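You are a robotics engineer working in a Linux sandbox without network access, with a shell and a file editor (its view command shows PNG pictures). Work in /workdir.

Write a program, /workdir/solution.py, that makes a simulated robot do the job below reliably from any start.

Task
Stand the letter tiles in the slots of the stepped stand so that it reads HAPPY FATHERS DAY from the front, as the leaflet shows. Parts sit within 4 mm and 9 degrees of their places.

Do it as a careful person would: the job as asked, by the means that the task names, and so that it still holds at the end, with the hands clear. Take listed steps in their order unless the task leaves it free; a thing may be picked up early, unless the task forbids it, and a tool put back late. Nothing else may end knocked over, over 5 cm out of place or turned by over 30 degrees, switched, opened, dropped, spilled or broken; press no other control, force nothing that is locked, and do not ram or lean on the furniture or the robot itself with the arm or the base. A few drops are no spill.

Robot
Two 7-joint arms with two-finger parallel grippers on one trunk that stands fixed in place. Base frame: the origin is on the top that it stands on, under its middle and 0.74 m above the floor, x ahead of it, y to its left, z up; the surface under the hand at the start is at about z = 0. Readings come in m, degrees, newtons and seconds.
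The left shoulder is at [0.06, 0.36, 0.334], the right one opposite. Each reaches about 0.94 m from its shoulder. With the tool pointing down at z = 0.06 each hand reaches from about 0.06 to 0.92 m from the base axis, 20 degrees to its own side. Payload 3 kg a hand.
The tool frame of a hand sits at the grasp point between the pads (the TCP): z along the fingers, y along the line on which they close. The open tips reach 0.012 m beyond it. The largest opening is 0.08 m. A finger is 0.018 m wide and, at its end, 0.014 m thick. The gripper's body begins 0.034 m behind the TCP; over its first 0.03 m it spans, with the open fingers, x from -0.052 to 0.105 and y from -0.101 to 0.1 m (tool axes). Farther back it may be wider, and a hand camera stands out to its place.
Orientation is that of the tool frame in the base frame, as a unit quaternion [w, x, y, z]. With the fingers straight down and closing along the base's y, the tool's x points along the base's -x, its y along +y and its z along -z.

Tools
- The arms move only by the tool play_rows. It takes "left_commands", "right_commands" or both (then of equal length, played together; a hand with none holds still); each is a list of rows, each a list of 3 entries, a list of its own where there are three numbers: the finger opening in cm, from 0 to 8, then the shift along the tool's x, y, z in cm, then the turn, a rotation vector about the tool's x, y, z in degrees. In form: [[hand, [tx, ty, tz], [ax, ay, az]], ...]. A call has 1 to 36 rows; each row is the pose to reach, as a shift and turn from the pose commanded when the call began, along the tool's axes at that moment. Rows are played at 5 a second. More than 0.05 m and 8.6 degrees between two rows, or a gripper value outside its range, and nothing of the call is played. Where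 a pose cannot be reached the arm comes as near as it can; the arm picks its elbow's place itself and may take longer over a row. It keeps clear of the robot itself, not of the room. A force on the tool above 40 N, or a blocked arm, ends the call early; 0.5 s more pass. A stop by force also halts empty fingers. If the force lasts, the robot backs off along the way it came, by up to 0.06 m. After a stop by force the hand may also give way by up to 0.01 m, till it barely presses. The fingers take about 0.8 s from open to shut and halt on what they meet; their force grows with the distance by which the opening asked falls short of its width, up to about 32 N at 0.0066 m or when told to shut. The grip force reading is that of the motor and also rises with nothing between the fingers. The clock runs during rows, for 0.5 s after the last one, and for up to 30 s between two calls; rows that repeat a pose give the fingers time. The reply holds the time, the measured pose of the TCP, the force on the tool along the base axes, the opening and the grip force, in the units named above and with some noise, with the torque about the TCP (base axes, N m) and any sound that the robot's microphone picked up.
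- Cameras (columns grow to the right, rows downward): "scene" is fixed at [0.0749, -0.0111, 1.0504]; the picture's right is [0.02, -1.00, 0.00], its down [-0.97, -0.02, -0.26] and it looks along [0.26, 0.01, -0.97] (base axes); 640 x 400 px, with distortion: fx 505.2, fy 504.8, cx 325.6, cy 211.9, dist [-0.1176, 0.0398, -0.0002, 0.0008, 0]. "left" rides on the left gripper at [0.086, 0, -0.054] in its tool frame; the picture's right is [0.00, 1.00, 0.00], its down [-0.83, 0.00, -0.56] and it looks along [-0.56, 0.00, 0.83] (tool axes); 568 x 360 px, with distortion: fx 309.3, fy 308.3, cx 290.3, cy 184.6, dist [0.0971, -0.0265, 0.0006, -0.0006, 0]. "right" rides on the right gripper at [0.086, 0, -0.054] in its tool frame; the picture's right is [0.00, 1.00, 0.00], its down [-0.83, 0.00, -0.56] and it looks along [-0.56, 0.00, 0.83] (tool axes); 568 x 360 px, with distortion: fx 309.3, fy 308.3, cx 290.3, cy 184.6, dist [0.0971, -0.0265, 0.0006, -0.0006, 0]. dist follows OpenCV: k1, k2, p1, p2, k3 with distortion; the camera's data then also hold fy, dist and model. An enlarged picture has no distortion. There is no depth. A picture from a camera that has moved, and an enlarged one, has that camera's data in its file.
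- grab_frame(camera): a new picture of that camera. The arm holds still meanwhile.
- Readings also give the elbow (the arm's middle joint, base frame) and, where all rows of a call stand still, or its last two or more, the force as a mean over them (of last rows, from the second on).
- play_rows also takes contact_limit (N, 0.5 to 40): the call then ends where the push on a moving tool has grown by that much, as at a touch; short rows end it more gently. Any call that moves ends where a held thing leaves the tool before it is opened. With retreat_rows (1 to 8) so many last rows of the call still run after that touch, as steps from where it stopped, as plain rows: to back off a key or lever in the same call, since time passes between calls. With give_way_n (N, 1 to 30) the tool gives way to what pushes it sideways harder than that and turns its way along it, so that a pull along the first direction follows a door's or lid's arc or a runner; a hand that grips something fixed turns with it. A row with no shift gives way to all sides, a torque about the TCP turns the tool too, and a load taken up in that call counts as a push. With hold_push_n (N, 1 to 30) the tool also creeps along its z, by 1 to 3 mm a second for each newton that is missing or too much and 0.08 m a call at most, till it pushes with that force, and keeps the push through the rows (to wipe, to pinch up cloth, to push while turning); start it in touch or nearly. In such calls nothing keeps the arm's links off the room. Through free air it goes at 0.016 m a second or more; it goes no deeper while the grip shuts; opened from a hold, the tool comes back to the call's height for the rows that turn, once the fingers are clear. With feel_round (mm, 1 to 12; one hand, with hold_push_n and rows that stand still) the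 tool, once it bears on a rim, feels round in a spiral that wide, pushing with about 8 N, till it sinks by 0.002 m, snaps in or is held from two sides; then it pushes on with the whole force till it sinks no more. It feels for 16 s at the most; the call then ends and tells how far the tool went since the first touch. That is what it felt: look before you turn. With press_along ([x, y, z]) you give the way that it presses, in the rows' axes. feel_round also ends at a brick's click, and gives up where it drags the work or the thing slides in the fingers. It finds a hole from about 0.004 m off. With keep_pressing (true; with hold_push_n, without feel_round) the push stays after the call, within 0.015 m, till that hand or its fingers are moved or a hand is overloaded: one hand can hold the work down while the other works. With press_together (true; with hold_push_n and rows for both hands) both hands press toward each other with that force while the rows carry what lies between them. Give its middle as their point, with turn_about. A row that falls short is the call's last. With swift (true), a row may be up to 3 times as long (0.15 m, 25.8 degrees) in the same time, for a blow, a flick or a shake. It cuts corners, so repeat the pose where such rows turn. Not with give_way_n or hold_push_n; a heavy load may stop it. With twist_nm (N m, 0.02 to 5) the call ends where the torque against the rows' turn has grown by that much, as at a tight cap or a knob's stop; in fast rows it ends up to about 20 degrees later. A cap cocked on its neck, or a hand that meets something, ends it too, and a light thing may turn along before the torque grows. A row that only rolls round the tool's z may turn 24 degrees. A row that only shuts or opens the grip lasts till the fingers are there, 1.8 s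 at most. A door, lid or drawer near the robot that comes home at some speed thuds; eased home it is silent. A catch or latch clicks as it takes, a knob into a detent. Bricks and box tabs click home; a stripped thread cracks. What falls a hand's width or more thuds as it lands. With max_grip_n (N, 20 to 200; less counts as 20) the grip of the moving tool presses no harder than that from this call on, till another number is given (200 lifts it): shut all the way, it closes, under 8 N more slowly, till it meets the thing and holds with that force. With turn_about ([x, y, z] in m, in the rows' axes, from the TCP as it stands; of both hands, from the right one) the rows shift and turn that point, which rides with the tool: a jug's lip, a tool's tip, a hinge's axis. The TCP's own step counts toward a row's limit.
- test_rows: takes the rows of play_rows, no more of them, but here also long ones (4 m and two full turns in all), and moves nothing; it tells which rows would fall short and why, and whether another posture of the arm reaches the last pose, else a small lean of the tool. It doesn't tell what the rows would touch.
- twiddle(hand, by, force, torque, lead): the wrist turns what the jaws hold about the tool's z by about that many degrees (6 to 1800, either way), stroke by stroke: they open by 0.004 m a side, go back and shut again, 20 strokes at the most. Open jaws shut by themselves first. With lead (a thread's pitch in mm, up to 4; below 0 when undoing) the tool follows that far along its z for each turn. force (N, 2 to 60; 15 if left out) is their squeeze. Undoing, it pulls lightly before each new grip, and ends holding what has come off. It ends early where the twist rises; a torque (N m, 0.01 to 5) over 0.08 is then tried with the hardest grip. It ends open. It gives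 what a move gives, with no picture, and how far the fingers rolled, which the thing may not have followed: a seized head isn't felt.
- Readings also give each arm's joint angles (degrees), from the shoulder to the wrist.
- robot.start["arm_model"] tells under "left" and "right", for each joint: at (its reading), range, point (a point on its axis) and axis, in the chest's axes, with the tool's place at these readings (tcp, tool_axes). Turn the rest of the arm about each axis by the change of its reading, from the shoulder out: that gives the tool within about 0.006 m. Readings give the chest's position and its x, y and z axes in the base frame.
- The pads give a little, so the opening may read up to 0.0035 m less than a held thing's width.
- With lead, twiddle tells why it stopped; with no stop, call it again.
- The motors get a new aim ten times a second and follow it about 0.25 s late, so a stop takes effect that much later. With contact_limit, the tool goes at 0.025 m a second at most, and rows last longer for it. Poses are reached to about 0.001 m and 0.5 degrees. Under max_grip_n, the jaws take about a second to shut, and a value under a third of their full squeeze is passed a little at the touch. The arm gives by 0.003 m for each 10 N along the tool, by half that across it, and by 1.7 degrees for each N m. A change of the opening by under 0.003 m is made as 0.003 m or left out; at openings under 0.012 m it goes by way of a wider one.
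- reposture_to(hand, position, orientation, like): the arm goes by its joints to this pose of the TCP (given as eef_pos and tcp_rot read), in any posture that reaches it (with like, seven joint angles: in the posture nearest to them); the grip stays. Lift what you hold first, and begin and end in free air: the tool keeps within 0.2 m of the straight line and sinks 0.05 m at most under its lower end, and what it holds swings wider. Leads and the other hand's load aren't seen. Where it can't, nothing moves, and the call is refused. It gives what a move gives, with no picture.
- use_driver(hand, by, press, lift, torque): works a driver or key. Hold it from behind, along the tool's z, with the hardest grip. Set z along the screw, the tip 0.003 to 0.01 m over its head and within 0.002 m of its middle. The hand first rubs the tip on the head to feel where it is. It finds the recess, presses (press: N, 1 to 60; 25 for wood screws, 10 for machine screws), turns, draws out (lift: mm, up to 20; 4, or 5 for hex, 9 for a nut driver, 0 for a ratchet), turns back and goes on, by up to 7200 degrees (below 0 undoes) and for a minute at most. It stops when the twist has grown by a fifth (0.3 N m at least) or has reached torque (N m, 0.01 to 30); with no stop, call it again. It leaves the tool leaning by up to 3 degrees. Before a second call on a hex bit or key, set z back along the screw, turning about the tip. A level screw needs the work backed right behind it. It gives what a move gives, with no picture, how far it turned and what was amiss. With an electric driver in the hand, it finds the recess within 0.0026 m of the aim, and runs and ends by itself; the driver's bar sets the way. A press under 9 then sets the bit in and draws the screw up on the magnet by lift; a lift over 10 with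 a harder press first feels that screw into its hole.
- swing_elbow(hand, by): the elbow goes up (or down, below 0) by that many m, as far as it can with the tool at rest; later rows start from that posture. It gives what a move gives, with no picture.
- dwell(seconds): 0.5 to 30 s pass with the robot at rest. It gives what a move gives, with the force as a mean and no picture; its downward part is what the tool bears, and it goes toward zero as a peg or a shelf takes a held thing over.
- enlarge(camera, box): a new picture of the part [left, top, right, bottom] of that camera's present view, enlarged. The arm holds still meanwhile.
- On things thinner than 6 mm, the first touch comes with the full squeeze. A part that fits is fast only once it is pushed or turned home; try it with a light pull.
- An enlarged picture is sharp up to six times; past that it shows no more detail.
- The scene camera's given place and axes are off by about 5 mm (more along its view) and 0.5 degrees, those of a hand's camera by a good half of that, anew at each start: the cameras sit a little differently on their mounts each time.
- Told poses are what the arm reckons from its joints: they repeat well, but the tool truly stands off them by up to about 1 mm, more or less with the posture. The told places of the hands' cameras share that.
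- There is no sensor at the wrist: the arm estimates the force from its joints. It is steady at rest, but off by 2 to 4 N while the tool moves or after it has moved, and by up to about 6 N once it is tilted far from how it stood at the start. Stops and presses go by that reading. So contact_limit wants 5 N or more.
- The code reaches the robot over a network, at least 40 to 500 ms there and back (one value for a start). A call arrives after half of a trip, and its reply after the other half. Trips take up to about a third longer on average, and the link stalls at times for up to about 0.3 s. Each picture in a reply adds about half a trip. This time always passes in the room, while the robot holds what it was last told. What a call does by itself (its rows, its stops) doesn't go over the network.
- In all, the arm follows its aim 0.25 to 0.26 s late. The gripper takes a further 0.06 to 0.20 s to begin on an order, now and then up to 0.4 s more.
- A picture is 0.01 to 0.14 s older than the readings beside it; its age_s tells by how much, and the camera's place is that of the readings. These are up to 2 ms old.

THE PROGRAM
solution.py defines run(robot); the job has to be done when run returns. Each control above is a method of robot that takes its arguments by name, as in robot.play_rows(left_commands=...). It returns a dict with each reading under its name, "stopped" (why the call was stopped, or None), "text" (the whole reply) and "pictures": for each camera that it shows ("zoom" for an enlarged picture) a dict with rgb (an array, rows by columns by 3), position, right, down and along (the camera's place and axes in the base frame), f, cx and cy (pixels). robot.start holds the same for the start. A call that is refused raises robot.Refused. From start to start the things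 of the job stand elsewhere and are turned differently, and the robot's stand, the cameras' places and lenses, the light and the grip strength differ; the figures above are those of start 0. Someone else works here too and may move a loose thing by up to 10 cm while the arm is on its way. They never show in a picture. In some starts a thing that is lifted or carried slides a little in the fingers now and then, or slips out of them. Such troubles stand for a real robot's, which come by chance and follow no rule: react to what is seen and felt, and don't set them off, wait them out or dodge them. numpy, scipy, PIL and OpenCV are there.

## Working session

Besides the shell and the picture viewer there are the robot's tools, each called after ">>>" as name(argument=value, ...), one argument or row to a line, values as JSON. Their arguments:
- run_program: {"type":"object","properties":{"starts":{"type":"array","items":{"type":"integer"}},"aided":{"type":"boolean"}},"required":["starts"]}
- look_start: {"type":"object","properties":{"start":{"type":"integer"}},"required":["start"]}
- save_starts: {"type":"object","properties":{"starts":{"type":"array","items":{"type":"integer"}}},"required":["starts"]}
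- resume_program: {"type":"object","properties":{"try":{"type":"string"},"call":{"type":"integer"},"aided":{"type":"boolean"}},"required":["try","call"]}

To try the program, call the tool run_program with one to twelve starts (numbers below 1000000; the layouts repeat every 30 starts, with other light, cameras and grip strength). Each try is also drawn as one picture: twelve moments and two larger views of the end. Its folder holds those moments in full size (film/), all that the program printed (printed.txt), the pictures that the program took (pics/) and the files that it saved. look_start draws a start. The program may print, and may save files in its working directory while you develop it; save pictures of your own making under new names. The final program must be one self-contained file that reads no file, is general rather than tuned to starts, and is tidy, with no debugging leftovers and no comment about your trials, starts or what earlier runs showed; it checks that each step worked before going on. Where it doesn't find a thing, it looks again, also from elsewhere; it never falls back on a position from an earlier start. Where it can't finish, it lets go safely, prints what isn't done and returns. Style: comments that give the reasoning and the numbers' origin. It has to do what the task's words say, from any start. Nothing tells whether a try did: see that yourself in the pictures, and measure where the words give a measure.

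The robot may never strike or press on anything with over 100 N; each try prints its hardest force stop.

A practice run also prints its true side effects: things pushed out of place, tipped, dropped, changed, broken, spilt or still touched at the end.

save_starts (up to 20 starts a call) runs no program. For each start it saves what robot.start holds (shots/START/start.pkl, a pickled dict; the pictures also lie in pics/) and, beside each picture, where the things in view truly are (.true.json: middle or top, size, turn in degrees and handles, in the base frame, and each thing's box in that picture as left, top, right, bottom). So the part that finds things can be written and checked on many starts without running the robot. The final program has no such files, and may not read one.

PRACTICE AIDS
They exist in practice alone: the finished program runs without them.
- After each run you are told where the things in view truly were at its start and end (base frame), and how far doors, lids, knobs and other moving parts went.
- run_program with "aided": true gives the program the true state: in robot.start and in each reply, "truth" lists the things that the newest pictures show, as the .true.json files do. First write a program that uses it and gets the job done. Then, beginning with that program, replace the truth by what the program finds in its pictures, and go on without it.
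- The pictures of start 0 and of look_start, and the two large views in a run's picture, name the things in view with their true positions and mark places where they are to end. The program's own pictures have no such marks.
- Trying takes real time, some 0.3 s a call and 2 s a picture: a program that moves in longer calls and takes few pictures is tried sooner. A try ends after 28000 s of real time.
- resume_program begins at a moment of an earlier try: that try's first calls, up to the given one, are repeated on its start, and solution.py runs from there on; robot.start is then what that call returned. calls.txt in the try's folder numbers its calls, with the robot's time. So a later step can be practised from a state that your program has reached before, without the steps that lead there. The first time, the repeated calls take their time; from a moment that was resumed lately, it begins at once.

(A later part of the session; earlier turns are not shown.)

View /workdir/runs/012_start0/film.png

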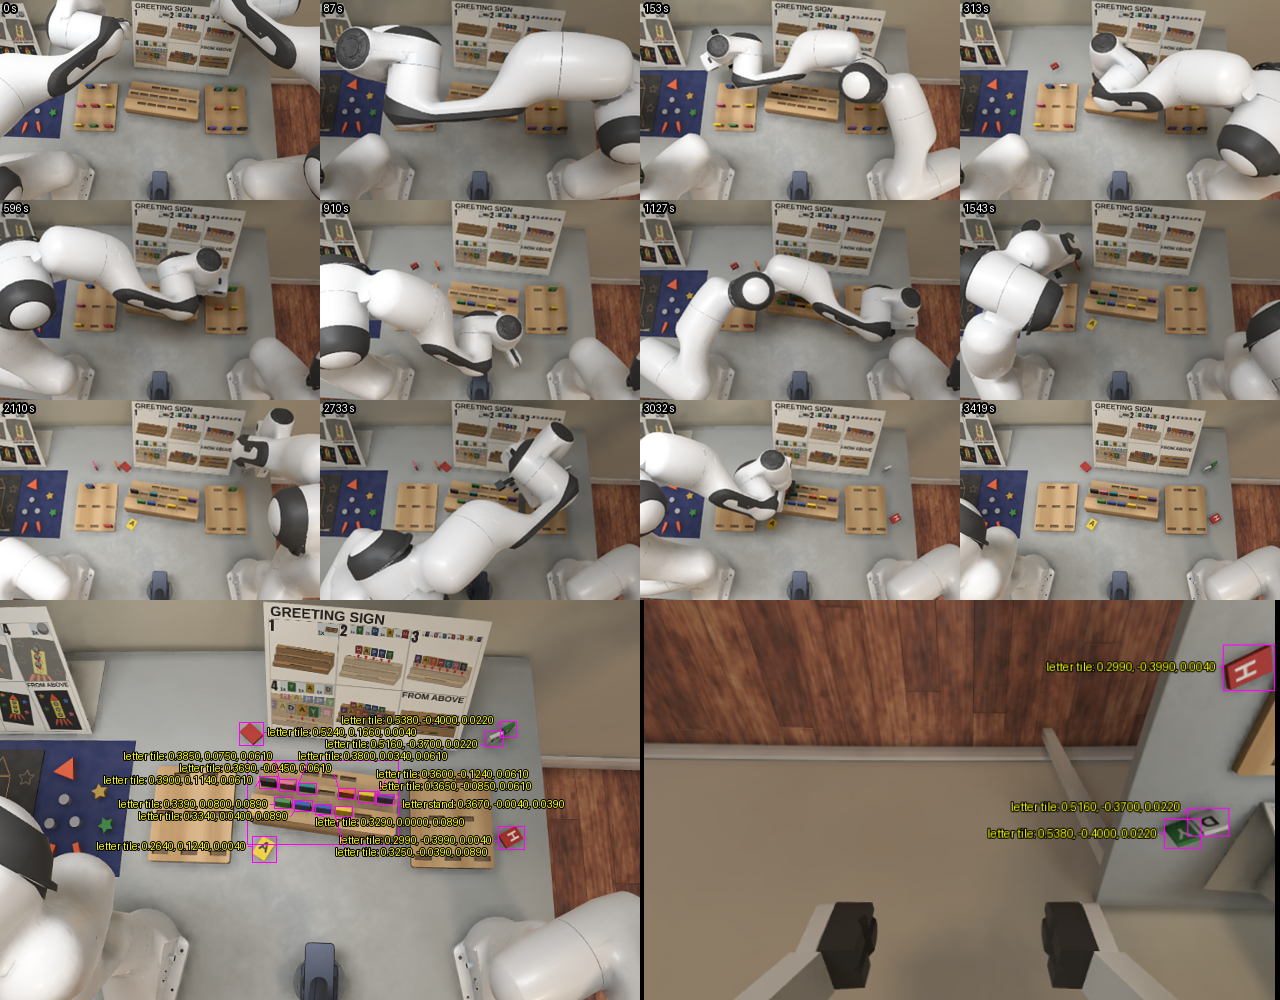

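```bash
cd /workdir && grep -v "test:" runs/012_start0/log.txt | grep -v "no way out" | sed -n '27,135p' | cut -c1-150
```

```text
    91   tile v14 0.95 [ 2.7  1.4 -0.2] [ 2.  -1.3  1.3]
   106   tile v15 0.73 [ 0.5 -1.8 -2. ] [-1.5  1.  -0.2]
   112   tile v16 0.98 [-3.1 -0.7 -2.4] [-0.7  0.2 -1.3]
   112 CHOOSE (0, 4) Y [251. 282.  27.] z[ 0.  0. 10.] y[10.  0.  0.]  right y lean 20 blind g639 slot
   172   tile v17 0.81 [ 2.6 -0.9  0. ] [ 0.3 -0.   1.1]
   186   tile v18 0.88 [-0.8 -0.4 -0.7] [-0.  -0.6 -1.5]
   186   stand v18 0.98 [-0.4 -0.1 -0.5] [-0.2  0.1 -1.1]
   189   tile v19 1.00 [-0.6  0.1  0.2] [-0.1 -1.5 -0.1]
   189   stand v19 0.90 [ 0.1  0.4 -0.1] [-0.1  0.1 -1.1]
   195   tile v20 0.90 [ 0.5 -0.  -0.1] [ 0.7 -0.9  1.1]
   195   claim Y (0, 4) False
   195 CHOOSE (0, 1) A [335. 220.  27.] z[ 0.  0. 10.] y[10. -0.  0.] read right y lean 20 blind g645 slot
   208   tile v21 0.91 [ 2.3  0.6 -0. ] [-0.4 -0.1  0.1]
   222   tile v22 0.97 [-0.6 -0.6  0. ] [ 0.9 -0.1 -0.9]
   222   stand v22 0.99 [ 1.2 -0.2 -0.5] [ 0.   0.1 -0.9]
   225   tile v23 0.90 [-0.4  0.8 -0.2] [-0.4  0.4  0.5]
   225   stand v23 0.99 [ 1.1  0.4 -0.9] [-0.  0. -1.]
   230   tile v24 0.90 [ 0.6  0.  -0.3] [ 1.3 -0.7  0.1]
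   230   claim A None True
   241 CHOOSE (0, 1) A [320. -38.  88.] z[ 0. -0. 10.] y[-10.   1.   0.] read right x lean 10 front g179 slot
   249   tile v25 0.98 [-1.3  0.4 -0.2] [-2.6  0.  -0.2]
   257   tile v26 1.00 [-0.5 -0.2  0.4] [ 2.4  0.2 -0.2]
   257   stand v26 0.99 [ 0.2 -0.4 -0.5] [-0.1 -0.1 -1. ]
   260   tile v27 1.00 [-0.1  0.1  0.1] [-0.1  0.1  0.2]
   260   stand v27 0.99 [ 0.2 -0.3 -0.2] [-0.1 -0.1 -1. ]
   261   STOP stopped in row 3 (right hand): the force on the tool changed by as muc None
   261   play ended [-1.3  0.3 -7.2] [0.1 0.  0.2] [-0.1, 1.1, -2.5] [32.9, 4.0, 16.7, 151.2, 11.4, 29.2, -132.4]
   262   tile v28 1.00 [ 0.1  0.3 -0.1] [ 0.7  0.1 -0.2]
   262   stand v28 0.97 [ 0.1 -0.3 -0.3] [-0.1 -0.1 -1. ]
   264   STOP stopped in row 3 (right hand): the force on the tool changed by as muc None
   264   play ended [-1.1 -0.4 -7.1] [-0.4 -0.2 -0. ] [-0.1, 1.3, -2.3] [33.0, 4.1, 16.8, 151.1, 9.9, 29.1, -131.4]
   265   tile v29 1.00 [0.  0.3 0.1] [ 0.9 -0.3 -0.4]
   265   stand v29 0.99 [ 0.2 -0.3 -0.5] [-0.1 -0.1 -1. ]
   267   STOP stopped in row 3 (right hand): the force on the tool changed by as muc None
   267   play ended [-1.4  0.5 -7.3] [ 0.2  0.4 -0.2] [0.1, 1.1, -0.9] [33.0, 3.7, 17.0, 151.8, 8.3, 27.8, -130.4]
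   268   tile v30 1.00 [0.  0.1 0.1] [0.9 0.3 0.1]
   268   stand v30 1.00 [ 0.  -0.1 -0.4] [-0.1 -0.1 -1. ]
   276   tile v31 0.76 [ 0.3  1.2 -0. ] [-0.7 -0.   0.1]
   281   tile v32 1.00 [-1.9  0.2 -1.3] [ 1.1  0.3 -0.4]
   295 CHOOSE (0, 1) A [520. 202.  21.] z[-0. -0. 10.] y[10. -0.  0.] read right x lean 10 front g179 slot
   303   tile v33 1.00 [-0.  -0.4 -0.3] [ 1.2 -0.  -0.1]
   316   tile v34 1.00 [-0.3 -0.6  0.6] [-0.6 -0.5 -0.1]
   316   stand v34 1.00 [ 0.  -0.  -0.5] [-0.1 -0.1 -1. ]
   319   tile v35 1.00 [-0.1 -0.1  0.1] [-0.5  0.1 -0.1]
   319   stand v35 0.98 [ 0.1 -0.  -0.4] [-0.1 -0.  -1. ]
   325   tile v36 0.98 [ 0.1 -0.7 -1.6] [-5.  -0.7  0. ]
   325   claim A (0, 1) True
   332 CHOOSE (0, 3) P [ 251. -270.   27.] z[ 0.  0. 10.] y[10. -0.  0.]  left x lean 30 front g188 slot
   344   play ended [ 27.7 169.  -57.5] [-0.2 -4.9 -0.1] [-1.8, 0.5, -3.2] [-55.3, -29.7, 111.4, 123.9, 50.7, 72.6, 26.9]
   344 MISHAP the arm stopped on its way
   347 CHOOSE (0, 3) P [ 251. -270.   27.] z[ 0.  0. 10.] y[10. -0.  0.]  left x lean 30 front g188 slot
   356   tile v37 0.91 [ 0.2 -1.9 -0.1] [-0.8 -1.4 -0.1]
   370   tile v38 0.96 [-0.6  1.3 -2.5] [0.8 1.7 0.4]
   370   stand v38 0.99 [-0.3 -0.1 -0.2] [-0.   0.1 -0.1]
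   373   tile v39 0.98 [ 0.2 -0.4 -1.2] [-2.7  0.6  0.5]
   373   stand v39 0.99 [-0.  -0.2  0.1] [-0.   0.2 -0. ]
   378   tile v40 0.98 [-0.  -0.8 -1.9] [-2.8  2.  -0.2]
   378   claim P (0, 3) True
   378 CHOOSE (1, 0) F [ 250. -209.   27.] z[ 0.  0. 10.] y[10.  0.  0.]  left y lean 10 blind g626 slot
   391   tile v41 0.98 [ 0.7  1.2 -0.1] [ 0.3 -0.3  0.1]
   405   tile v42 0.90 [-1.6  0.1 -0.3] [-0.4 -0.4  0.3]
   405   stand v42 0.98 [ 0.   1.9 -0.4] [-0.1 -0.2 -0. ]
   409   tile v43 0.94 [-0.6 -0.2 -0.3] [-0.1  0.   0.1]
   409   stand v43 0.76 [ 0.1  2.1 -0.1] [ 0.  -0.2  0.1]
   414   tile v44 0.98 [-0.1  0.3 -0.6] [ 0.2 -1.1 -0.3]
   414   claim F None False
   414 CHOOSE (1, 0) F [ 355. -125.   60.] z[ 0. -0. 10.] y[-10.   1.   0.]  left x lean 0 front g177 slot
   423   tile v45 1.00 [-0.1 -0.3 -0.3] [-1.8  1.2  0.3]
   430   tile v46 0.95 [ 0.2  0.4 -0.3] [ 2.4  0.2 -0. ]
   430   stand v46 0.97 [ 0.4  1.3 -0.3] [-0. -0.  0.]
   434   tile v47 0.91 [0.4 0.1 0.8] [0.1 0.6 0.5]
   434   stand v47 0.96 [0.7 1.2 0. ] [ 0.1 -0.1 -0.1]
   439   tile v48 1.00 [ 0.2 -0.5 -3.2] [-5.  -1.1 -0.5]
   439   claim F None True
   439 CHOOSE (1, 0) F [ 356. -124.   58.] z[-1. -0. 10.] y[-10.   1.  -1.] read left x lean 0 front g177 slot
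   445   tile v49 1.00 [ 0.3 -0.5 -0. ] [-1.3 -0.1 -0.6]
   452   tile v50 0.98 [0.1 1.7 1.7] [6.5 0.4 0.4]
   452   stand v50 0.99 [ 1.1  1.2 -0.5] [-0. -0.  0.]
   457   tile v51 0.85 [ 0.1 -0.4  1.1] [-0.3  0.4  0.2]
   457   stand v51 0.99 [ 0.9  1.3 -0.1] [-0.1 -0.1 -0. ]
   462   tile v52 0.98 [ 0.7 -0.5 -2.6] [-5.4 -1.5 -1.3]
   462   claim F None True
   462 CHOOSE (1, 0) F [ 356. -123.   58.] z[-1. -0. 10.] y[-10.   1.  -1.] read left x lean 0 front g177 slot
   470   tile v53 0.98 [-0.2 -0.4 -0. ] [-1.4  0.2  0.1]
   477   tile v54 1.00 [-0.1  1.   1.6] [7.1 0.8 0.8]
   477   stand v54 0.99 [ 1.2  1.1 -0.2] [-0.  -0.1  0. ]
   481   tile v55 0.98 [ 0.4 -0.7  0.8] [0.5 1.1 1.2]
   481   stand v55 0.97 [ 1.1  0.8 -0.2] [-0.  -0.1  0. ]
   483   STOP stopped in row 3 (left hand): the force on the tool changed by as much None
   483   play ended [ 1.3 -0.1 -7.1] [ 0.  -0.2 -0.2] [-1.3, -0.2, -3.2] [15.1, 35.6, 44.0, 121.6, -52.2, 39.6, -92.7]
   484   tile v56 0.94 [ 0.1  0.8 -0.4] [ 0.9 -0.4 -0.2]
   484   stand v56 0.94 [ 0.8  1.1 -0.2] [ 0. -0.  0.]
   486   STOP stopped in row 3 (left hand): the force on the tool changed by as much None
   486   play ended [ 1.  -0.9 -7.9] [-0.  -0.   0.1] [0.1, 1.2, -2.7] [15.5, 34.9, 43.5, 122.2, -53.3, 38.7, -91.5]
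   487   tile v57 0.73 [-0.2 -0.3  2.6] [ 4.4 -0.1  0.5]
   487   stand v57 0.96 [ 0.8  1.2 -0.2] [-0.1 -0.   0. ]
   489   STOP stopped in row 4 (left hand): the force on the tool changed by as much None
   489   play ended [  2.4  -0.4 -10.2] [-0.3 -0.1  0. ] [-0.9, 2.6, -1.7] [18.2, 33.1, 40.9, 123.5, -58.8, 36.7, -86.0]
   490   tile v58 0.96 [ 0.2  0.6 -2.4] [-3.6  0.  -0.2]
   490   stand v58 0.95 [ 0.9  0.9 -0.4] [-0.1 -0.  -0. ]
   496   tile v59 0.73 [-0.1  1.1 -0.1] [-0.9  0.2 -0.1]
   502   tile v60 1.00 [ 0.8  0.5 -2.5] [-0.8  0.2 -0.4]
   502 CHOOSE (1, 0) F [520. 199.  19.] z[ 0. -0. 10.] y[ 5. -9. -0.] read left x lean 0 front g177 slot
   510   tile v61 1.00 [-0.4 -0.7 -0.2] [ 0.1 -0.3  0.1]
   521   tile v62 1.00 [ 0.5 -0.4 -5.3] [ 1.4 -0.1  0.4]
   521   stand v62 0.98 [ 1.4  1.2 -0.4] [ 0.  -0.   0.1]
   525   tile v63 1.00 [-0.  -0.  -0.4] [0.  0.  0.1]
   525   stand v63 0.96 [1.  1.4 0.1] [ 0.  -0.1  0. ]
   530   tile v64 0.97 [ 0.8 -0.4 -3.1] [-5.7 -1.2 -1. ]
```

```bash
cd /workdir; wc -l src/*.py; cat dev/build.sh; cat dev/debug.py
```

```text
   36 src/10_head.py
  137 src/20_geometry.py
  189 src/30_views.py
  139 src/40_room.py
  169 src/50_tiles.py
   75 src/55_scene.py
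  202 src/60_arm.py
  127 src/70_plan.py
  394 src/80_job.py
 1468 total
#!/bin/sh
# build.sh [final]
cd /workdir; cat src/*.py > solution.py
[ "$1" = final ] || cat dev/debug.py $1 >> solution.py
python3 -c "import ast;ast.parse(open('solution.py').read())"; wc -l solution.py


# ======================= development logging only (never in the final file) =======================
import time as _time, traceback as _tb, pickle as _pk
np.set_printoptions(precision=1, suppress=True, linewidth=200)
_LOG = open('log.txt', 'w'); _S = dict(n=0, clock=0, cpu=_time.process_time())
def _log(*a): print('%6.0f' % _S['clock'], *a, file=_LOG, flush=True)
def _d(a, b):
    s = step_of(inverse(a) @ b); return '%s %s' % (s[:3] * 1000, np.degrees(s[3:]))
def _P(T): return '%s z%s y%s' % ((T[:3, 3] * 1000).round(), (T[:3, 2] * 10).round(), (T[:3, 1] * 10).round())
def _wrap(owner, name, after):
    f = getattr(owner, name) if owner else globals()[name]
    def g(*a, **k):
        r = f(*a, **k); after(r, *a, **k); return r
    setattr(owner, name, g) if owner else globals().__setitem__(name, g)
class _Robot:
    def __init__(s, r): s.r = r; s.start = r.start; s.Refused = r.Refused
    def __getattr__(s, name):
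        def call(**k):
            rep = getattr(s.r, name)(**k); _S['clock'] = rep.get('clock', _S['clock']); _S['rep'] = rep
            if rep.get('stopped') or (rep.get('heard') and name == 'play_rows'): _log('  STOP', str(rep.get('stopped'))[:70], rep.get('heard'))
            if name == 'test_rows' and 'fall short' in rep['text']: _log('  test:', rep['text'][:170].replace('\n', ' '))
            return rep
        return call
def _photo(v, arm):
    _S['n'] += 1; v.n = _S['n']; rep = _S['rep']
    _pk.dump(dict(pic=rep['pictures'][arm.side], tool=arm.tool, width=arm.width, load=arm.load.frames, truth=rep.get('truth'), side=arm.side, mount=arm.camera.mount, cast=arm.camera.cast, room=_state(_S['job'].room)), open('v%03d.pkl' % v.n, 'wb'))
def _state(room): return dict(stand=room.stand, racks=(room.racks.frames, room.racks.halves), leaflet=(room.leaflet.frames, room.leaflet.halves), spots=room.spots, unseen=(room.unseen.frames, room.unseen.halves), tiles=[dict(vars(t)) for t in room.tiles])
_wrap(Arm, 'photo', _photo)
def _play(r, arm, path, **k):
    if not r: _log('  play ended', _d(path[-1], arm.tool), _S['rep'][arm.side + '_contact_force'], _S['rep'][arm.side + '_joint angles'])
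_wrap(Arm, 'play', _play)
_wrap(None, 'fit_stand', lambda r, v, g, *a: _log('  stand v%d %.2f' % (v.n, r[1]), _d(g, r[0])))
def _match(r, ev, seeds, doubt, room, prior=None):
    _S['last'] = r
    if prior is not None: _log('  tile v%d %.2f' % (ev[0].view.n, r[1]), _d(prior, r[0]))
    elif len(room.tiles) == 15: _log('  match', [e.view.n for e in ev], '%.2f' % r[1], _P(r[0]))
    _pk.dump(r[0], open('v%03d_fit.pkl' % ev[0].view.n, 'wb'))
_wrap(None, 'match_tile', _match)
_wrap(None, 'search_tiles', lambda r, v, c, *a, **k: _log('search', c, ['%.2f %s' % (g, (f[:3, 3] * 1000).round()) for f, g in r]))
_wrap(Job, 'calibrate', lambda r, j, top: _log('calibrate', r, _d(np.eye(4), top.camera.mount), _P(j.room.stand)))
def _choose(r, j, slot):
    if r is None: _log('CHOOSE none', slot); return
    t, pl, arm, g, place, into = r[:6]; G = GRIPS[g]
    _log('CHOOSE', slot, t.letter, _P(t.frame), 'read' if t.read else '', arm.side, 'xyz'[abs(G[:3, 1]).argmax()], 'lean %.0f' % np.degrees(np.arccos(-G[2, 2])), 'front' if (G[:3, :3] @ CAMERA_AT)[1] < -.02 else 'blind', 'g%d' % g, 'slot' if into else _P(place))
_wrap(Job, 'choose', _choose)
_wrap(Job, 'claim', lambda r, j, t: _log('  claim', t.letter, t.slot, t.read))
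_wrap(Job, 'find', lambda r, j, t: _log('FOUND', t.letter, _P(t.frame), t.read))
_init = Job.__init__
def _ji(s, robot): _init(s, robot); _S['job'] = s
Job.__init__ = _ji
_mi = Mishap.__init__
def _m(s, text): _mi(s, text); _log('MISHAP', text)
Mishap.__init__ = _m
_run = run
def run(robot):
    try: _run(_Robot(robot))
    except Exception: print(_tb.format_exc()[-900:])
    _pk.dump(_state(_S['job'].room), open('room.pkl', 'wb'))
    print('clock %.0f cpu %.0f pics %d' % (_S['clock'], _time.process_time() - _S['cpu'], _S['n']))
```

```bash
cd /workdir; cat src/10_head.py src/20_geometry.py src/30_views.py src/40_room.py
```

```text
"""Stand the letter tiles in the stepped stand so that it reads HAPPY FATHERS DAY.

The hand cameras are first calibrated on the stand. Then, row by row in the leaflet's order, each
tile is found by its colour, checked by its letter, gripped, measured in the fingers together with
its slot, put in under a force limit and looked at again. A tile that no single grip can take to
its slot (it stands too near the robot, or it has slipped and fallen) is first set down on the
free table, and turned upright on the way if need be.

Lengths are in metres. The tile's and the stand's own axes are: x to the reader's right, y away
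from the reader, z up. Sizes of things and of the hand were measured with the robot's cameras.
"""
import contextlib
import functools
import itertools

import cv2
import numpy as np
from scipy import ndimage
from scipy.spatial.transform import Rotation

# ---------------------------------------------------------------------------------- the things

TILE = np.array([0.016, 0.004, 0.022])          # half sizes
WORDS = ("HAPPY", "FATHERS", "DAY")             # top step first, as the leaflet orders them
STEP_TOP = (0.078, 0.050, 0.022)
STEP_Y = (0.046, 0.0, -0.046)                   # middles of the steps
STEP = np.array([0.147, 0.023])                 # half length and half depth of a step
SLOT_Y = (0.038, -0.008, -0.054)
SLOT = np.array([0.01675, 0.00475])             # half sizes: 0.75 mm of play on each side
SLOT_PITCH = 0.040
SLOT_DEPTH = 0.011
CHAMFER = 0.0014                                # a slot looks dark from this far under the step
RACK = np.array([0.1045, 0.087, 0.007])         # half sizes of the boards that the tiles come in
RACK_FLOOR = 0.005                              # height of the floor of a rack's slots
SHEET = (0.21, 0.297, 28.0)                     # the leaflet (A3): half width, height, degrees of lean

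# ------------------------------------------------------------------------------------ geometry

UP = np.array([0.0, 0.0, 1.0])
CORNERS = np.array(list(itertools.product((-1.0, 1.0), repeat=3)))


def pose(rot=np.eye(3), at=(0, 0, 0)):
    """The 4 x 4 pose, or a stack of them, from rotations and places."""
    rot, at = np.asarray(rot, float), np.asarray(at, float)
    out = np.zeros(np.broadcast_shapes(rot.shape[:-2], at.shape[:-1]) + (4, 4))
    out[..., :3, :3], out[..., :3, 3], out[..., 3, 3] = rot, at, 1.0
    return out


def turn(axis, degrees):
    """The rotation about "x", "y" or "z" by an angle, or a stack of them."""
    way = np.eye(3)["xyz".index(axis)]
    return Rotation.from_rotvec(np.multiply.outer(np.radians(degrees), way)).as_matrix()


def nudge(step):
    """The pose for a shift (first three numbers) and a rotation vector (last three)."""
    return pose(Rotation.from_rotvec(step[..., 3:]).as_matrix(), step[..., :3])


def step_of(frame):
    """The reverse of nudge."""
    return np.r_[frame[:3, 3], Rotation.from_matrix(frame[:3, :3]).as_rotvec()]


def apply(frame, points):
    return points @ np.swapaxes(frame[..., :3, :3], -1, -2) + frame[..., None, :3, 3]


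def inverse(frame):
    return np.linalg.inv(frame)


def raised(frame, height):
    return pose(at=np.multiply.outer(height, UP)) @ frame


def difference(a, b):
    """The distance and the angle (degrees) between two poses."""
    angle = Rotation.from_matrix(a[:3, :3].T @ b[:3, :3]).magnitude()
    return np.linalg.norm(a[:3, 3] - b[:3, 3]), np.degrees(angle)


def pointing_down(yaw, lean=0.0):
    """Tool axes with the fingers down. At yaw 0 the camera is on the robot's side and looks
    ahead; a positive lean lifts the camera's side."""
    return turn("z", yaw) @ np.diag([-1.0, 1.0, -1.0]) @ turn("y", lean)


class Boxes:
    """Oriented boxes: all that the program knows of solid things is kept in this form."""

    def __init__(self, frames=(), halves=()):
        self.frames = np.array(frames, float).reshape(-1, 4, 4)
        self.halves = np.array(halves, float).reshape(-1, 3)

    @classmethod
    def spanning(cls, *spans):
        """Boxes along the axes, each given as (x0, x1, y0, y1, z0, z1)."""
        spans = np.array(spans, float).reshape(-1, 3, 2)
        return cls(pose(at=spans.mean(2)), abs(spans[..., 1] - spans[..., 0]) / 2)

    def __add__(self, other):
        return Boxes(np.concatenate([self.frames, other.frames]),
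                     np.concatenate([self.halves, other.halves]))

    def moved(self, frame):
        return Boxes(frame @ self.frames, self.halves)

    def corners(self):
        return apply(self.frames, CORNERS * self.halves[:, None]).reshape(-1, 3)

    def distance(self, points):
        """From each point to the nearest box; below 0 inside."""
        best = np.full(points.shape[:-1], np.inf)
        for frame, half in zip(self.frames, self.halves):
            out = abs((points - frame[:3, 3]) @ frame[:3, :3]) - half
            best = np.minimum(best, np.linalg.norm(np.maximum(out, 0), axis=-1)
                              + np.minimum(out.max(-1), 0))
        return best

    def first_hit(self, eye, points):
        """The share of the way from the eye to each point at which a box is met (inf: none)."""
        best = np.full(points.shape[:-1], np.inf)
        for frame, half in zip(self.frames, self.halves):
            start, way = (eye - frame[:3, 3]) @ frame[:3, :3], (points - eye) @ frame[:3, :3]
            way = np.where(abs(way) < 1e-9, 1e-9, way)
            a, b = (-half - start) / way, (half - start) / way
            enter, leave = np.minimum(a, b).max(-1), np.maximum(a, b).min(-1)
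            best = np.where((enter < leave) & (enter > 0), np.minimum(best, enter), best)
        return best

    def gap(self, frames, others, enough=0.02):
        """The least gap to the other boxes, up to `enough`, with these boxes moved to each of
        the frames. The separating axis test gives it; it never overrates a gap."""
        middles, radii = apply(frames, self.frames[:, :3, 3]), np.linalg.norm(self.halves, axis=1)
        best = np.full(len(frames), enough)
        for frame, half in zip(others.frames, others.halves):
            which, box = np.nonzero(Boxes(frame, half).distance(middles) - radii < best[:, None])
            local = inverse(frame) @ frames[which] @ self.frames[box]
            rot, at = local[:, :3, :3], local[:, :3, 3]
            rough = (abs(at) - (abs(rot) * self.halves[box, None]).sum(2) - half).max(1)
            close = rough < best[which]
            which, box, rot, at, rough = (a[close] for a in (which, box, rot, at, rough))
            own = np.swapaxes(rot, 1, 2)
            crossed = np.cross(own[:, :, None], np.eye(3)).reshape(-1, 9, 3)
            axes = np.concatenate([own, crossed], 1)
            size = np.linalg.norm(axes, axis=2)
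            apart = (abs(axes @ at[..., None])[..., 0] - abs(axes) @ half
                     - (abs(axes @ rot) * self.halves[box, None]).sum(2))
            apart = np.where(size > 1e-3, apart / np.maximum(size, 1e-3), -1.0).max(1)
            np.minimum.at(best, which, np.maximum(apart, rough))
        return best


STAND_BOXES = Boxes.spanning(*[(-STEP[0], STEP[0], y - STEP[1], y + STEP[1], 0, top)
                               for y, top in zip(STEP_Y, STEP_TOP)])
TABLE = Boxes.spanning((-0.3, 0.9, -0.9, 0.9, -0.1, 0))
SLOTS = [(row, place) for row, word in enumerate(WORDS) for place in range(len(word))]


def mouth(slot):
    """The middle of a slot's opening, in the stand's axes."""
    row, place = slot
    return np.array([(place - (len(WORDS[row]) - 1) / 2) * SLOT_PITCH, SLOT_Y[row], STEP_TOP[row]])


def seat(slot):
    """The pose of a tile that is home in the slot, in the stand's axes."""
    return pose(at=mouth(slot) + UP * (TILE[2] - SLOT_DEPTH))



# ------------------------------------------------------------------- pictures and fitting poses


class Camera:
    """What is learnt about one hand camera: its true seat on the hand and its colour cast."""

    def __init__(self):
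        self.mount = np.eye(4)
        self.cast = np.zeros(3)


class View:
    """One picture, freed of lens distortion, with the boxes of the hand that took it."""

    def __init__(self, picture, camera, hand):
        self.camera, self.hand = camera, hand
        self.told = pose(np.c_[picture["right"], picture["down"], picture["along"]],
                         picture["position"])
        self.focal = np.array([picture["f"], picture.get("fy", picture["f"])])
        self.middle = np.array([picture["cx"], picture["cy"]])
        lens = np.eye(3)
        lens[:2, :2], lens[:2, 2] = np.diag(self.focal), self.middle
        self.size = np.array(picture["rgb"].shape[1::-1])
        source = np.dstack(cv2.initUndistortRectifyMap(
            lens, np.array(picture.get("dist", np.zeros(5))), None, lens, tuple(self.size),
            cv2.CV_32FC1))
        self.rgb = cv2.remap(picture["rgb"].astype(np.float32), source, None, cv2.INTER_CUBIC,
                             borderMode=cv2.BORDER_REPLICATE).clip(0, 255)
        self.valid = ((source > 2) & (source < self.size - 3)).all(2).astype(np.float32)

    @property
    def frame(self):
        return self.told @ self.camera.mount

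    @property
    def eye(self):
        return self.frame[:3, 3]

    def project(self, points, frame=None):
        frame = self.frame if frame is None else frame
        local = (points - frame[:3, 3]) @ frame[:3, :3]
        return local[..., :2] / np.maximum(local[..., 2:], 1e-3) * self.focal + self.middle

    def at(self, image, points):
        return sample(image, self.project(points))

    def sees(self, points, solids):
        """Whether points are in the picture, with nothing more than 1 mm in front of them."""
        way = np.linalg.norm(points - self.eye, axis=-1)
        free = (solids + self.hand).first_hit(self.eye, points) * way > way - 0.001
        return free & (self.at(self.valid, points) > 0.99)

    def depth(self, solids):
        """For each pixel, the distance along the camera's axis to the nearest of the solids."""
        frame, depth = self.frame, np.full(self.rgb.shape[:2], np.inf, np.float32)
        for box, half in zip(solids.frames, solids.halves):
            corners = self.project(apply(box, CORNERS * half))
            low = np.clip(corners.min(0), 0, self.size).astype(int)
            high = np.clip(corners.max(0) + 2, 0, self.size).astype(int)
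            pixels = np.dstack(np.meshgrid(*map(np.arange, low, high)))
            rays = np.dstack([(pixels - self.middle) / self.focal, np.ones(pixels.shape[:2])])
            part = depth[low[1]:high[1], low[0]:high[0]]
            part[:] = np.minimum(part, Boxes(box, half).first_hit(self.eye, apply(frame, rays)))
        return depth

    def tones(self):
        """Logarithms of the colours without the cast: their differences don't depend on shade.
        The 10 grey levels that are added keep the noise of dark pixels small."""
        return np.log(blur(self.rgb, 0.7) * np.exp(-self.camera.cast).astype(np.float32) + 10)


def blur(image, sigma):
    return cv2.GaussianBlur(image.astype(np.float32), (0, 0), sigma)


def ramp(value, low, high):
    return np.clip((value - low) / (high - low), 0, 1)


def sample(image, pixels):
    """The image between its pixels; 0 outside it. OpenCV wants the places as a small table."""
    flat = np.clip(pixels, -1e4, 1e4).astype(np.float32).reshape(-1, 2)
    table = np.concatenate([flat, np.zeros((2048 - len(flat) % 2048, 2), np.float32)])
    values = cv2.remap(image.astype(np.float32, copy=False), table.reshape(-1, 2048, 2), None,
                       cv2.INTER_LINEAR)
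    values = values.reshape((-1,) + image.shape[2:])[:len(flat)]
    return values.reshape(pixels.shape[:-1] + image.shape[2:])


def grid(*axes):
    return np.stack(np.meshgrid(*axes, indexing="ij"), -1).reshape(-1, len(axes))


def stepped(frames, steps):
    """Poses shifted along the base's axes and turned about their own middles."""
    small = nudge(steps)
    return pose(small[..., :3, :3] @ frames[..., :3, :3], frames[..., :3, 3] + steps[..., :3])


def level_doubt(shift, degrees):
    """How far off a thing may be that can only slide and turn on its support."""
    return np.array([shift, shift, 0, 0, 0, np.radians(degrees)])


def free_doubt(shift, degrees):
    return np.repeat([shift, np.radians(degrees)], 3)


def climb(score, seeds, doubt, keep=30, rounds=14):
    """The pose of highest score, and that score. The best seeds each climb on their own by
    random steps that shrink, so that look-alike poses are all followed to their peaks."""
    rng = np.random.default_rng(0)
    values = np.concatenate([score(seeds[i:i + 2000]) for i in range(0, len(seeds), 2000)])
    best = seeds[np.argsort(-values)[:keep]]
    for size in np.geomspace(1, 0.1, rounds):
        steps = rng.normal(size=(len(best), 24, 6)) * doubt * size
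        steps[:, 0] = 0
        tried = stepped(np.repeat(best, 24, 0), steps.reshape(-1, 6))
        values = score(tried).reshape(len(best), 24)
        best = tried[np.arange(len(best)) * 24 + values.argmax(1)]
    return best[values.max(1).argmax()], values.max()


def edge(start, end, count, outward=(0, 0, 0)):
    """Points along an edge, with its direction. With `outward`, it is brighter on that side."""
    way = np.subtract(end, start)
    return [np.r_[start + way * t, way / np.linalg.norm(way), outward]
            for t in np.linspace(0.1, 0.9, count)]


def trace(view, frame, outline, solids, reach):
    """Look across each visible edge point of a thing at `frame` for the edge in the picture.
    Gives the points, the pixels found, the edges' normals, and whether there was an edge."""
    outline = outline[view.sees(apply(frame, outline[:, :3]), solids)]
    points = apply(frame, outline[:, :3])
    pixels = view.project(points)
    along = view.project(apply(frame, outline[:, :3] + 1e-3 * outline[:, 3:6])) - pixels
    along /= np.linalg.norm(along, axis=1, keepdims=True) + 1e-9
    normals = along[:, ::-1] * [-1, 1]
    outward = view.project(apply(frame, outline[:, :3] + 1e-3 * outline[:, 6:])) - pixels
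    sign = np.sign((outward * normals).sum(1))[:, None]
    span = np.maximum(2, reach * view.focal[0] / np.linalg.norm(points - view.eye, axis=1))[:, None]
    offsets = np.arange(-span.max(initial=2) - 2, span.max(initial=2) + 2, 0.25)
    across = pixels[:, None] + offsets[:, None] * normals[:, None]
    profile = sum(sample(view.rgb, across + k * along[:, None]) for k in (-1.2, 0, 1.2)) / 3
    slope = 4 * ndimage.gaussian_filter1d(profile, 2.5, axis=1, order=1)
    strength = np.where(sign != 0, sign * slope[..., 0], np.linalg.norm(slope, axis=2) / 1.7)
    before, after = np.roll(strength, 1, 1), np.roll(strength, -1, 1)
    peaks = (strength >= before) & (strength > after) & (abs(offsets) <= span)
    merit = np.where(peaks, strength * np.exp(-(offsets / span) ** 2), 0)
    k = (np.arange(len(points)), merit.argmax(1))
    bend = np.minimum(before[k] - 2 * strength[k] + after[k], -1e-6)
    offset = offsets[k[1]] + 0.25 * np.clip(0.5 * (before[k] - after[k]) / bend, -1, 1)
    # Grain makes slopes of up to about 2 grey levels a pixel.
    return outline[:, :3], pixels + offset[:, None] * normals, normals, merit[k] > 2


def adjust(views, traces, frame, doubt, mount_doubt=np.zeros(6)):
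    """The pose near `frame`, and the change of the camera's mount, that lay a thing's edges on
    the traced ones; also the share of its edge points that then lie within a pixel."""
    scale = np.r_[doubt, mount_doubt]

    def misses(x):
        thing, mount = stepped(frame, x[:6] * doubt), nudge(x[6:] * mount_doubt)
        return np.concatenate([
            ((view.project(apply(thing, points), view.frame @ mount) - pixels) * normals).sum(1)
            for view, (points, pixels, normals, _) in zip(views, traces)])

    found, x = np.concatenate([t[3] for t in traces]), np.zeros(12)
    for tolerance in (16, 4, 2, 1, 0.5, 0.5):       # pixels; larger misses count less and less
        miss = misses(x)
        slopes = np.stack([(misses(x + 0.01 * e) - miss) * 100 if s else 0 * miss
                           for e, s in zip(np.eye(12), scale)], 1)
        weighted = slopes.T * found / (tolerance ** 2 + miss ** 2)
        x -= np.linalg.solve(weighted @ slopes + np.eye(12), weighted @ miss + x)
    share = (found & (abs(misses(x)) < 1)).sum() / max(len(found), 20)
    return stepped(frame, x[:6] * doubt), nudge(x[6:] * mount_doubt), share


def fit(views, outline, frame, doubt, solids, reaches=(0.003, 0.0015, 0.001), prior=None):
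    """Refine a pose on the pictures' edges. `outline` gives the edges that an eye can see,
    `solids` what may hide them. What the edges leave open is taken from the prior pose."""
    prior = frame if prior is None else prior
    for reach in reaches:
        traces = [trace(view, frame, outline(apply(inverse(frame), view.eye[None])[0]),
                        solids(frame), reach) for view in views]
        frame, _, share = adjust(views, traces, prior, doubt)
    return frame, share, traces

# ------------------------------------------------------------- finding the stand and the others


def seated(slots):
    return Boxes([seat(slot) for slot in slots], [TILE] * len(slots))


def stand_edges(empty):
    """The rims of the empty slots and the edges of the steps."""
    edges, (x, y) = [], SLOT
    for slot, s in itertools.product(empty, (-1, 1)):
        rim = mouth(slot) - UP * CHAMFER
        edges += edge(rim + (-x, s * y, 0), rim + (x, s * y, 0), 7, (0, s, 0))
        edges += edge(rim + (s * x, -0.6 * y, 0), rim + (s * x, 0.6 * y, 0), 3, (s, 0, 0))
    for y, top in zip(STEP_Y, STEP_TOP):
        front = y - STEP[1]
        edges += edge((-STEP[0], front, top), (STEP[0], front, top), 20)
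        for x in (-STEP[0], STEP[0]):
            edges += edge((x, front, top), (x, y + STEP[1] / 2, top), 6)
    back = STEP_Y[0] + STEP[1]
    return np.array(edges + edge((-STEP[0], back, STEP_TOP[0]), (STEP[0], back, STEP_TOP[0]), 20))


def fit_stand(view, guess, doubt, others, filled):
    """The stand's pose near a guess, the share of its edges that agree, and their traces."""
    edges = stand_edges([slot for slot in SLOTS if slot not in filled])

    def outline(eye):       # a slot's wall that squarely faces the eye may be as bright as the step
        way = eye - edges[:, :3]
        return edges[-(way * edges[:, 6:]).sum(1) < 1.5 * way[:, 2]]

    def solids(frame):      # lowered under the slots' rims, which they would hide otherwise
        return STAND_BOXES.moved(raised(frame, -CHAMFER)) + seated(filled).moved(frame) + others

    return fit([view], outline, guess, doubt, solids)


def wood(view):
    """+1 where the picture has the hue of the stand and the racks, -1 elsewhere."""
    red, green, blue = np.moveaxis(view.tones(), 2, 0)
    warmth = red - blue
    return 2 * ramp(warmth, 0.15, 0.3) * ramp(abs(red - green - 0.42 * warmth), 0.2, 0.12) - 1


def level_poses(xs, ys, yaws, z=0.0):
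    places = grid(xs, ys, yaws)
    return pose(turn("z", places[:, 2]), np.c_[places[:, :2], np.full(len(places), z)])


def find_stand(view, filled, near=None):
    """The stand is where three steps of wood have dark marks at the empty slots: anywhere
    before the robot, or within a centimetre or so of a guess. Good to a few millimetres."""
    is_wood = blur(wood(view), 1.5) * view.valid
    width = int(0.016 * view.focal[0] / view.eye[2]) * 2 + 1
    dark = cv2.morphologyEx(view.tones()[..., 0], cv2.MORPH_BLACKHAT, np.ones((width, width)))
    dark = blur(ramp(dark, 0.05, 0.4) * (is_wood > -0.5), 1.0)
    tops = np.concatenate([grid(np.linspace(-0.14, 0.14, 8), [y - 0.018, y + 0.008], [top])
                           for y, top in zip(STEP_Y, STEP_TOP)])
    slots = np.array([mouth(slot) + (x, 0, -CHAMFER) for slot in SLOTS for x in (-0.012, 0.012)])
    empty = np.repeat([slot not in filled for slot in SLOTS], 2)

    def score(frames):
        return (view.at(is_wood - dark, apply(frames, tops)).mean(1)
                + (view.at(dark, apply(frames, slots)) * empty).mean(1))

    if near is None:
        seeds = level_poses(np.arange(0.1, 0.55, 0.008), np.arange(-0.3, 0.3, 0.008),
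                            np.arange(0, 360, 6))
    else:
        seeds = np.repeat(near[None], 8, 0)
    return climb(score, seeds, level_doubt(0.006, 3), keep=60)[0]


def find_racks(view, stand):
    """The two boards: rectangles of wood, with none round them, apart from the stand."""
    known = STAND_BOXES.moved(stand) + view.hand
    racks = Boxes()
    inside = grid(np.linspace(-0.97, 0.97, 9), np.linspace(-0.97, 0.97, 9), [1.0])
    rim = inside[abs(inside[:, :2]).max(1) > 0.9] * [1.07, 1.07, 1]
    for _ in range(2):
        is_wood = blur(wood(view) * view.valid * np.isinf(view.depth(known + racks)), 1.5)

        def score(frames):
            return (view.at(is_wood, apply(frames, inside * RACK)).mean(1)
                    - 0.5 * view.at(is_wood, apply(frames, rim * RACK)).mean(1))

        seeds = level_poses(np.arange(0.15, 0.6, 0.02), np.arange(-0.5, 0.5, 0.02),
                            np.arange(0, 180, 15), RACK[2])
        frame, value = climb(score, seeds, level_doubt(0.01, 5), keep=10, rounds=20)
        if value > 0.5:
            racks += Boxes(frame, RACK)
    return racks


def busy(view):
    """From 0 on smooth surfaces and soft shadows to 1 at print and edges."""
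    light = view.tones().mean(2)
    return ramp(abs(blur(light, 0.7) - blur(light, 2.5)), 0.025, 0.06)


def find_leaflet(views, known):
    """The leaflet is a leaning sheet full of print, with a white margin that is brighter than
    the table beside it. None if its edges aren't found."""
    half, height, lean = SHEET
    outline = np.array(edge((-1.2 * half, 0, 0), (1.2 * half, 0, 0), 30, (0, 0, 1))
                       + edge((-half, 0, 0), (-half, 0, 0.6 * height), 12, (1, 0, 0))
                       + edge((half, 0, 0), (half, 0, 0.6 * height), 12, (-1, 0, 0)))
    printed = grid(np.linspace(-0.19, 0.19, 12), [0], np.linspace(0.02, 0.2, 5))
    maps = []
    for view in views:
        free = view.valid * cv2.erode(np.isinf(view.depth(known + view.hand)) * 1.0, np.ones((7, 7)))
        maps.append((view, np.dstack([view.tones().mean(2), free]),
                     cv2.morphologyEx(busy(view), cv2.MORPH_CLOSE, np.ones((25, 25))) * free))

    def score(frames):
        total = 0
        for view, light, is_print in maps:
            paper, table = (view.at(light, apply(frames, outline[:, :3] + way * outline[:, 6:]))
                            for way in (0.004, -0.005))
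            step = np.clip((paper - table)[..., 0], -0.1, 0.25) * (paper[..., 1] * table[..., 1] > 0.99)
            total += 4 * step.mean(1) + view.at(is_print, apply(frames, printed)).mean(1)
        return total

    seeds = level_poses(np.arange(0.35, 0.7, 0.007), np.arange(-0.3, 0.3, 0.014),
                        np.arange(-130, -45, 4)) @ pose(turn("x", -lean))
    rough, _ = climb(score, seeds, level_doubt(0.008, 3), rounds=20)
    frame, share, _ = fit(views, lambda eye: outline, rough, level_doubt(0.005, 2),
                          lambda frame: known, reaches=(0.004, 0.003))
    sheet = Boxes.spanning((-half, half, 0, 0.004, 0, height))
    return sheet.moved(frame) if share > 0.4 else None


def bare_spots(view, known):
    """Places on the table with nothing but smooth grey within 2 cm."""
    grey = (np.ptp(view.tones(), axis=2) < 0.25) & (busy(view) < 0.5) & np.isinf(view.depth(known))
    spots = grid(np.arange(0.16, 0.6, 0.02), np.arange(-0.4, 0.41, 0.02), [0.0])
    round_about = grid(*[np.linspace(-0.02, 0.02, 7)] * 2, [0.0])
    return spots[view.at(grey * view.valid, spots[:, None] + round_about).mean(1) > 0.98]
```

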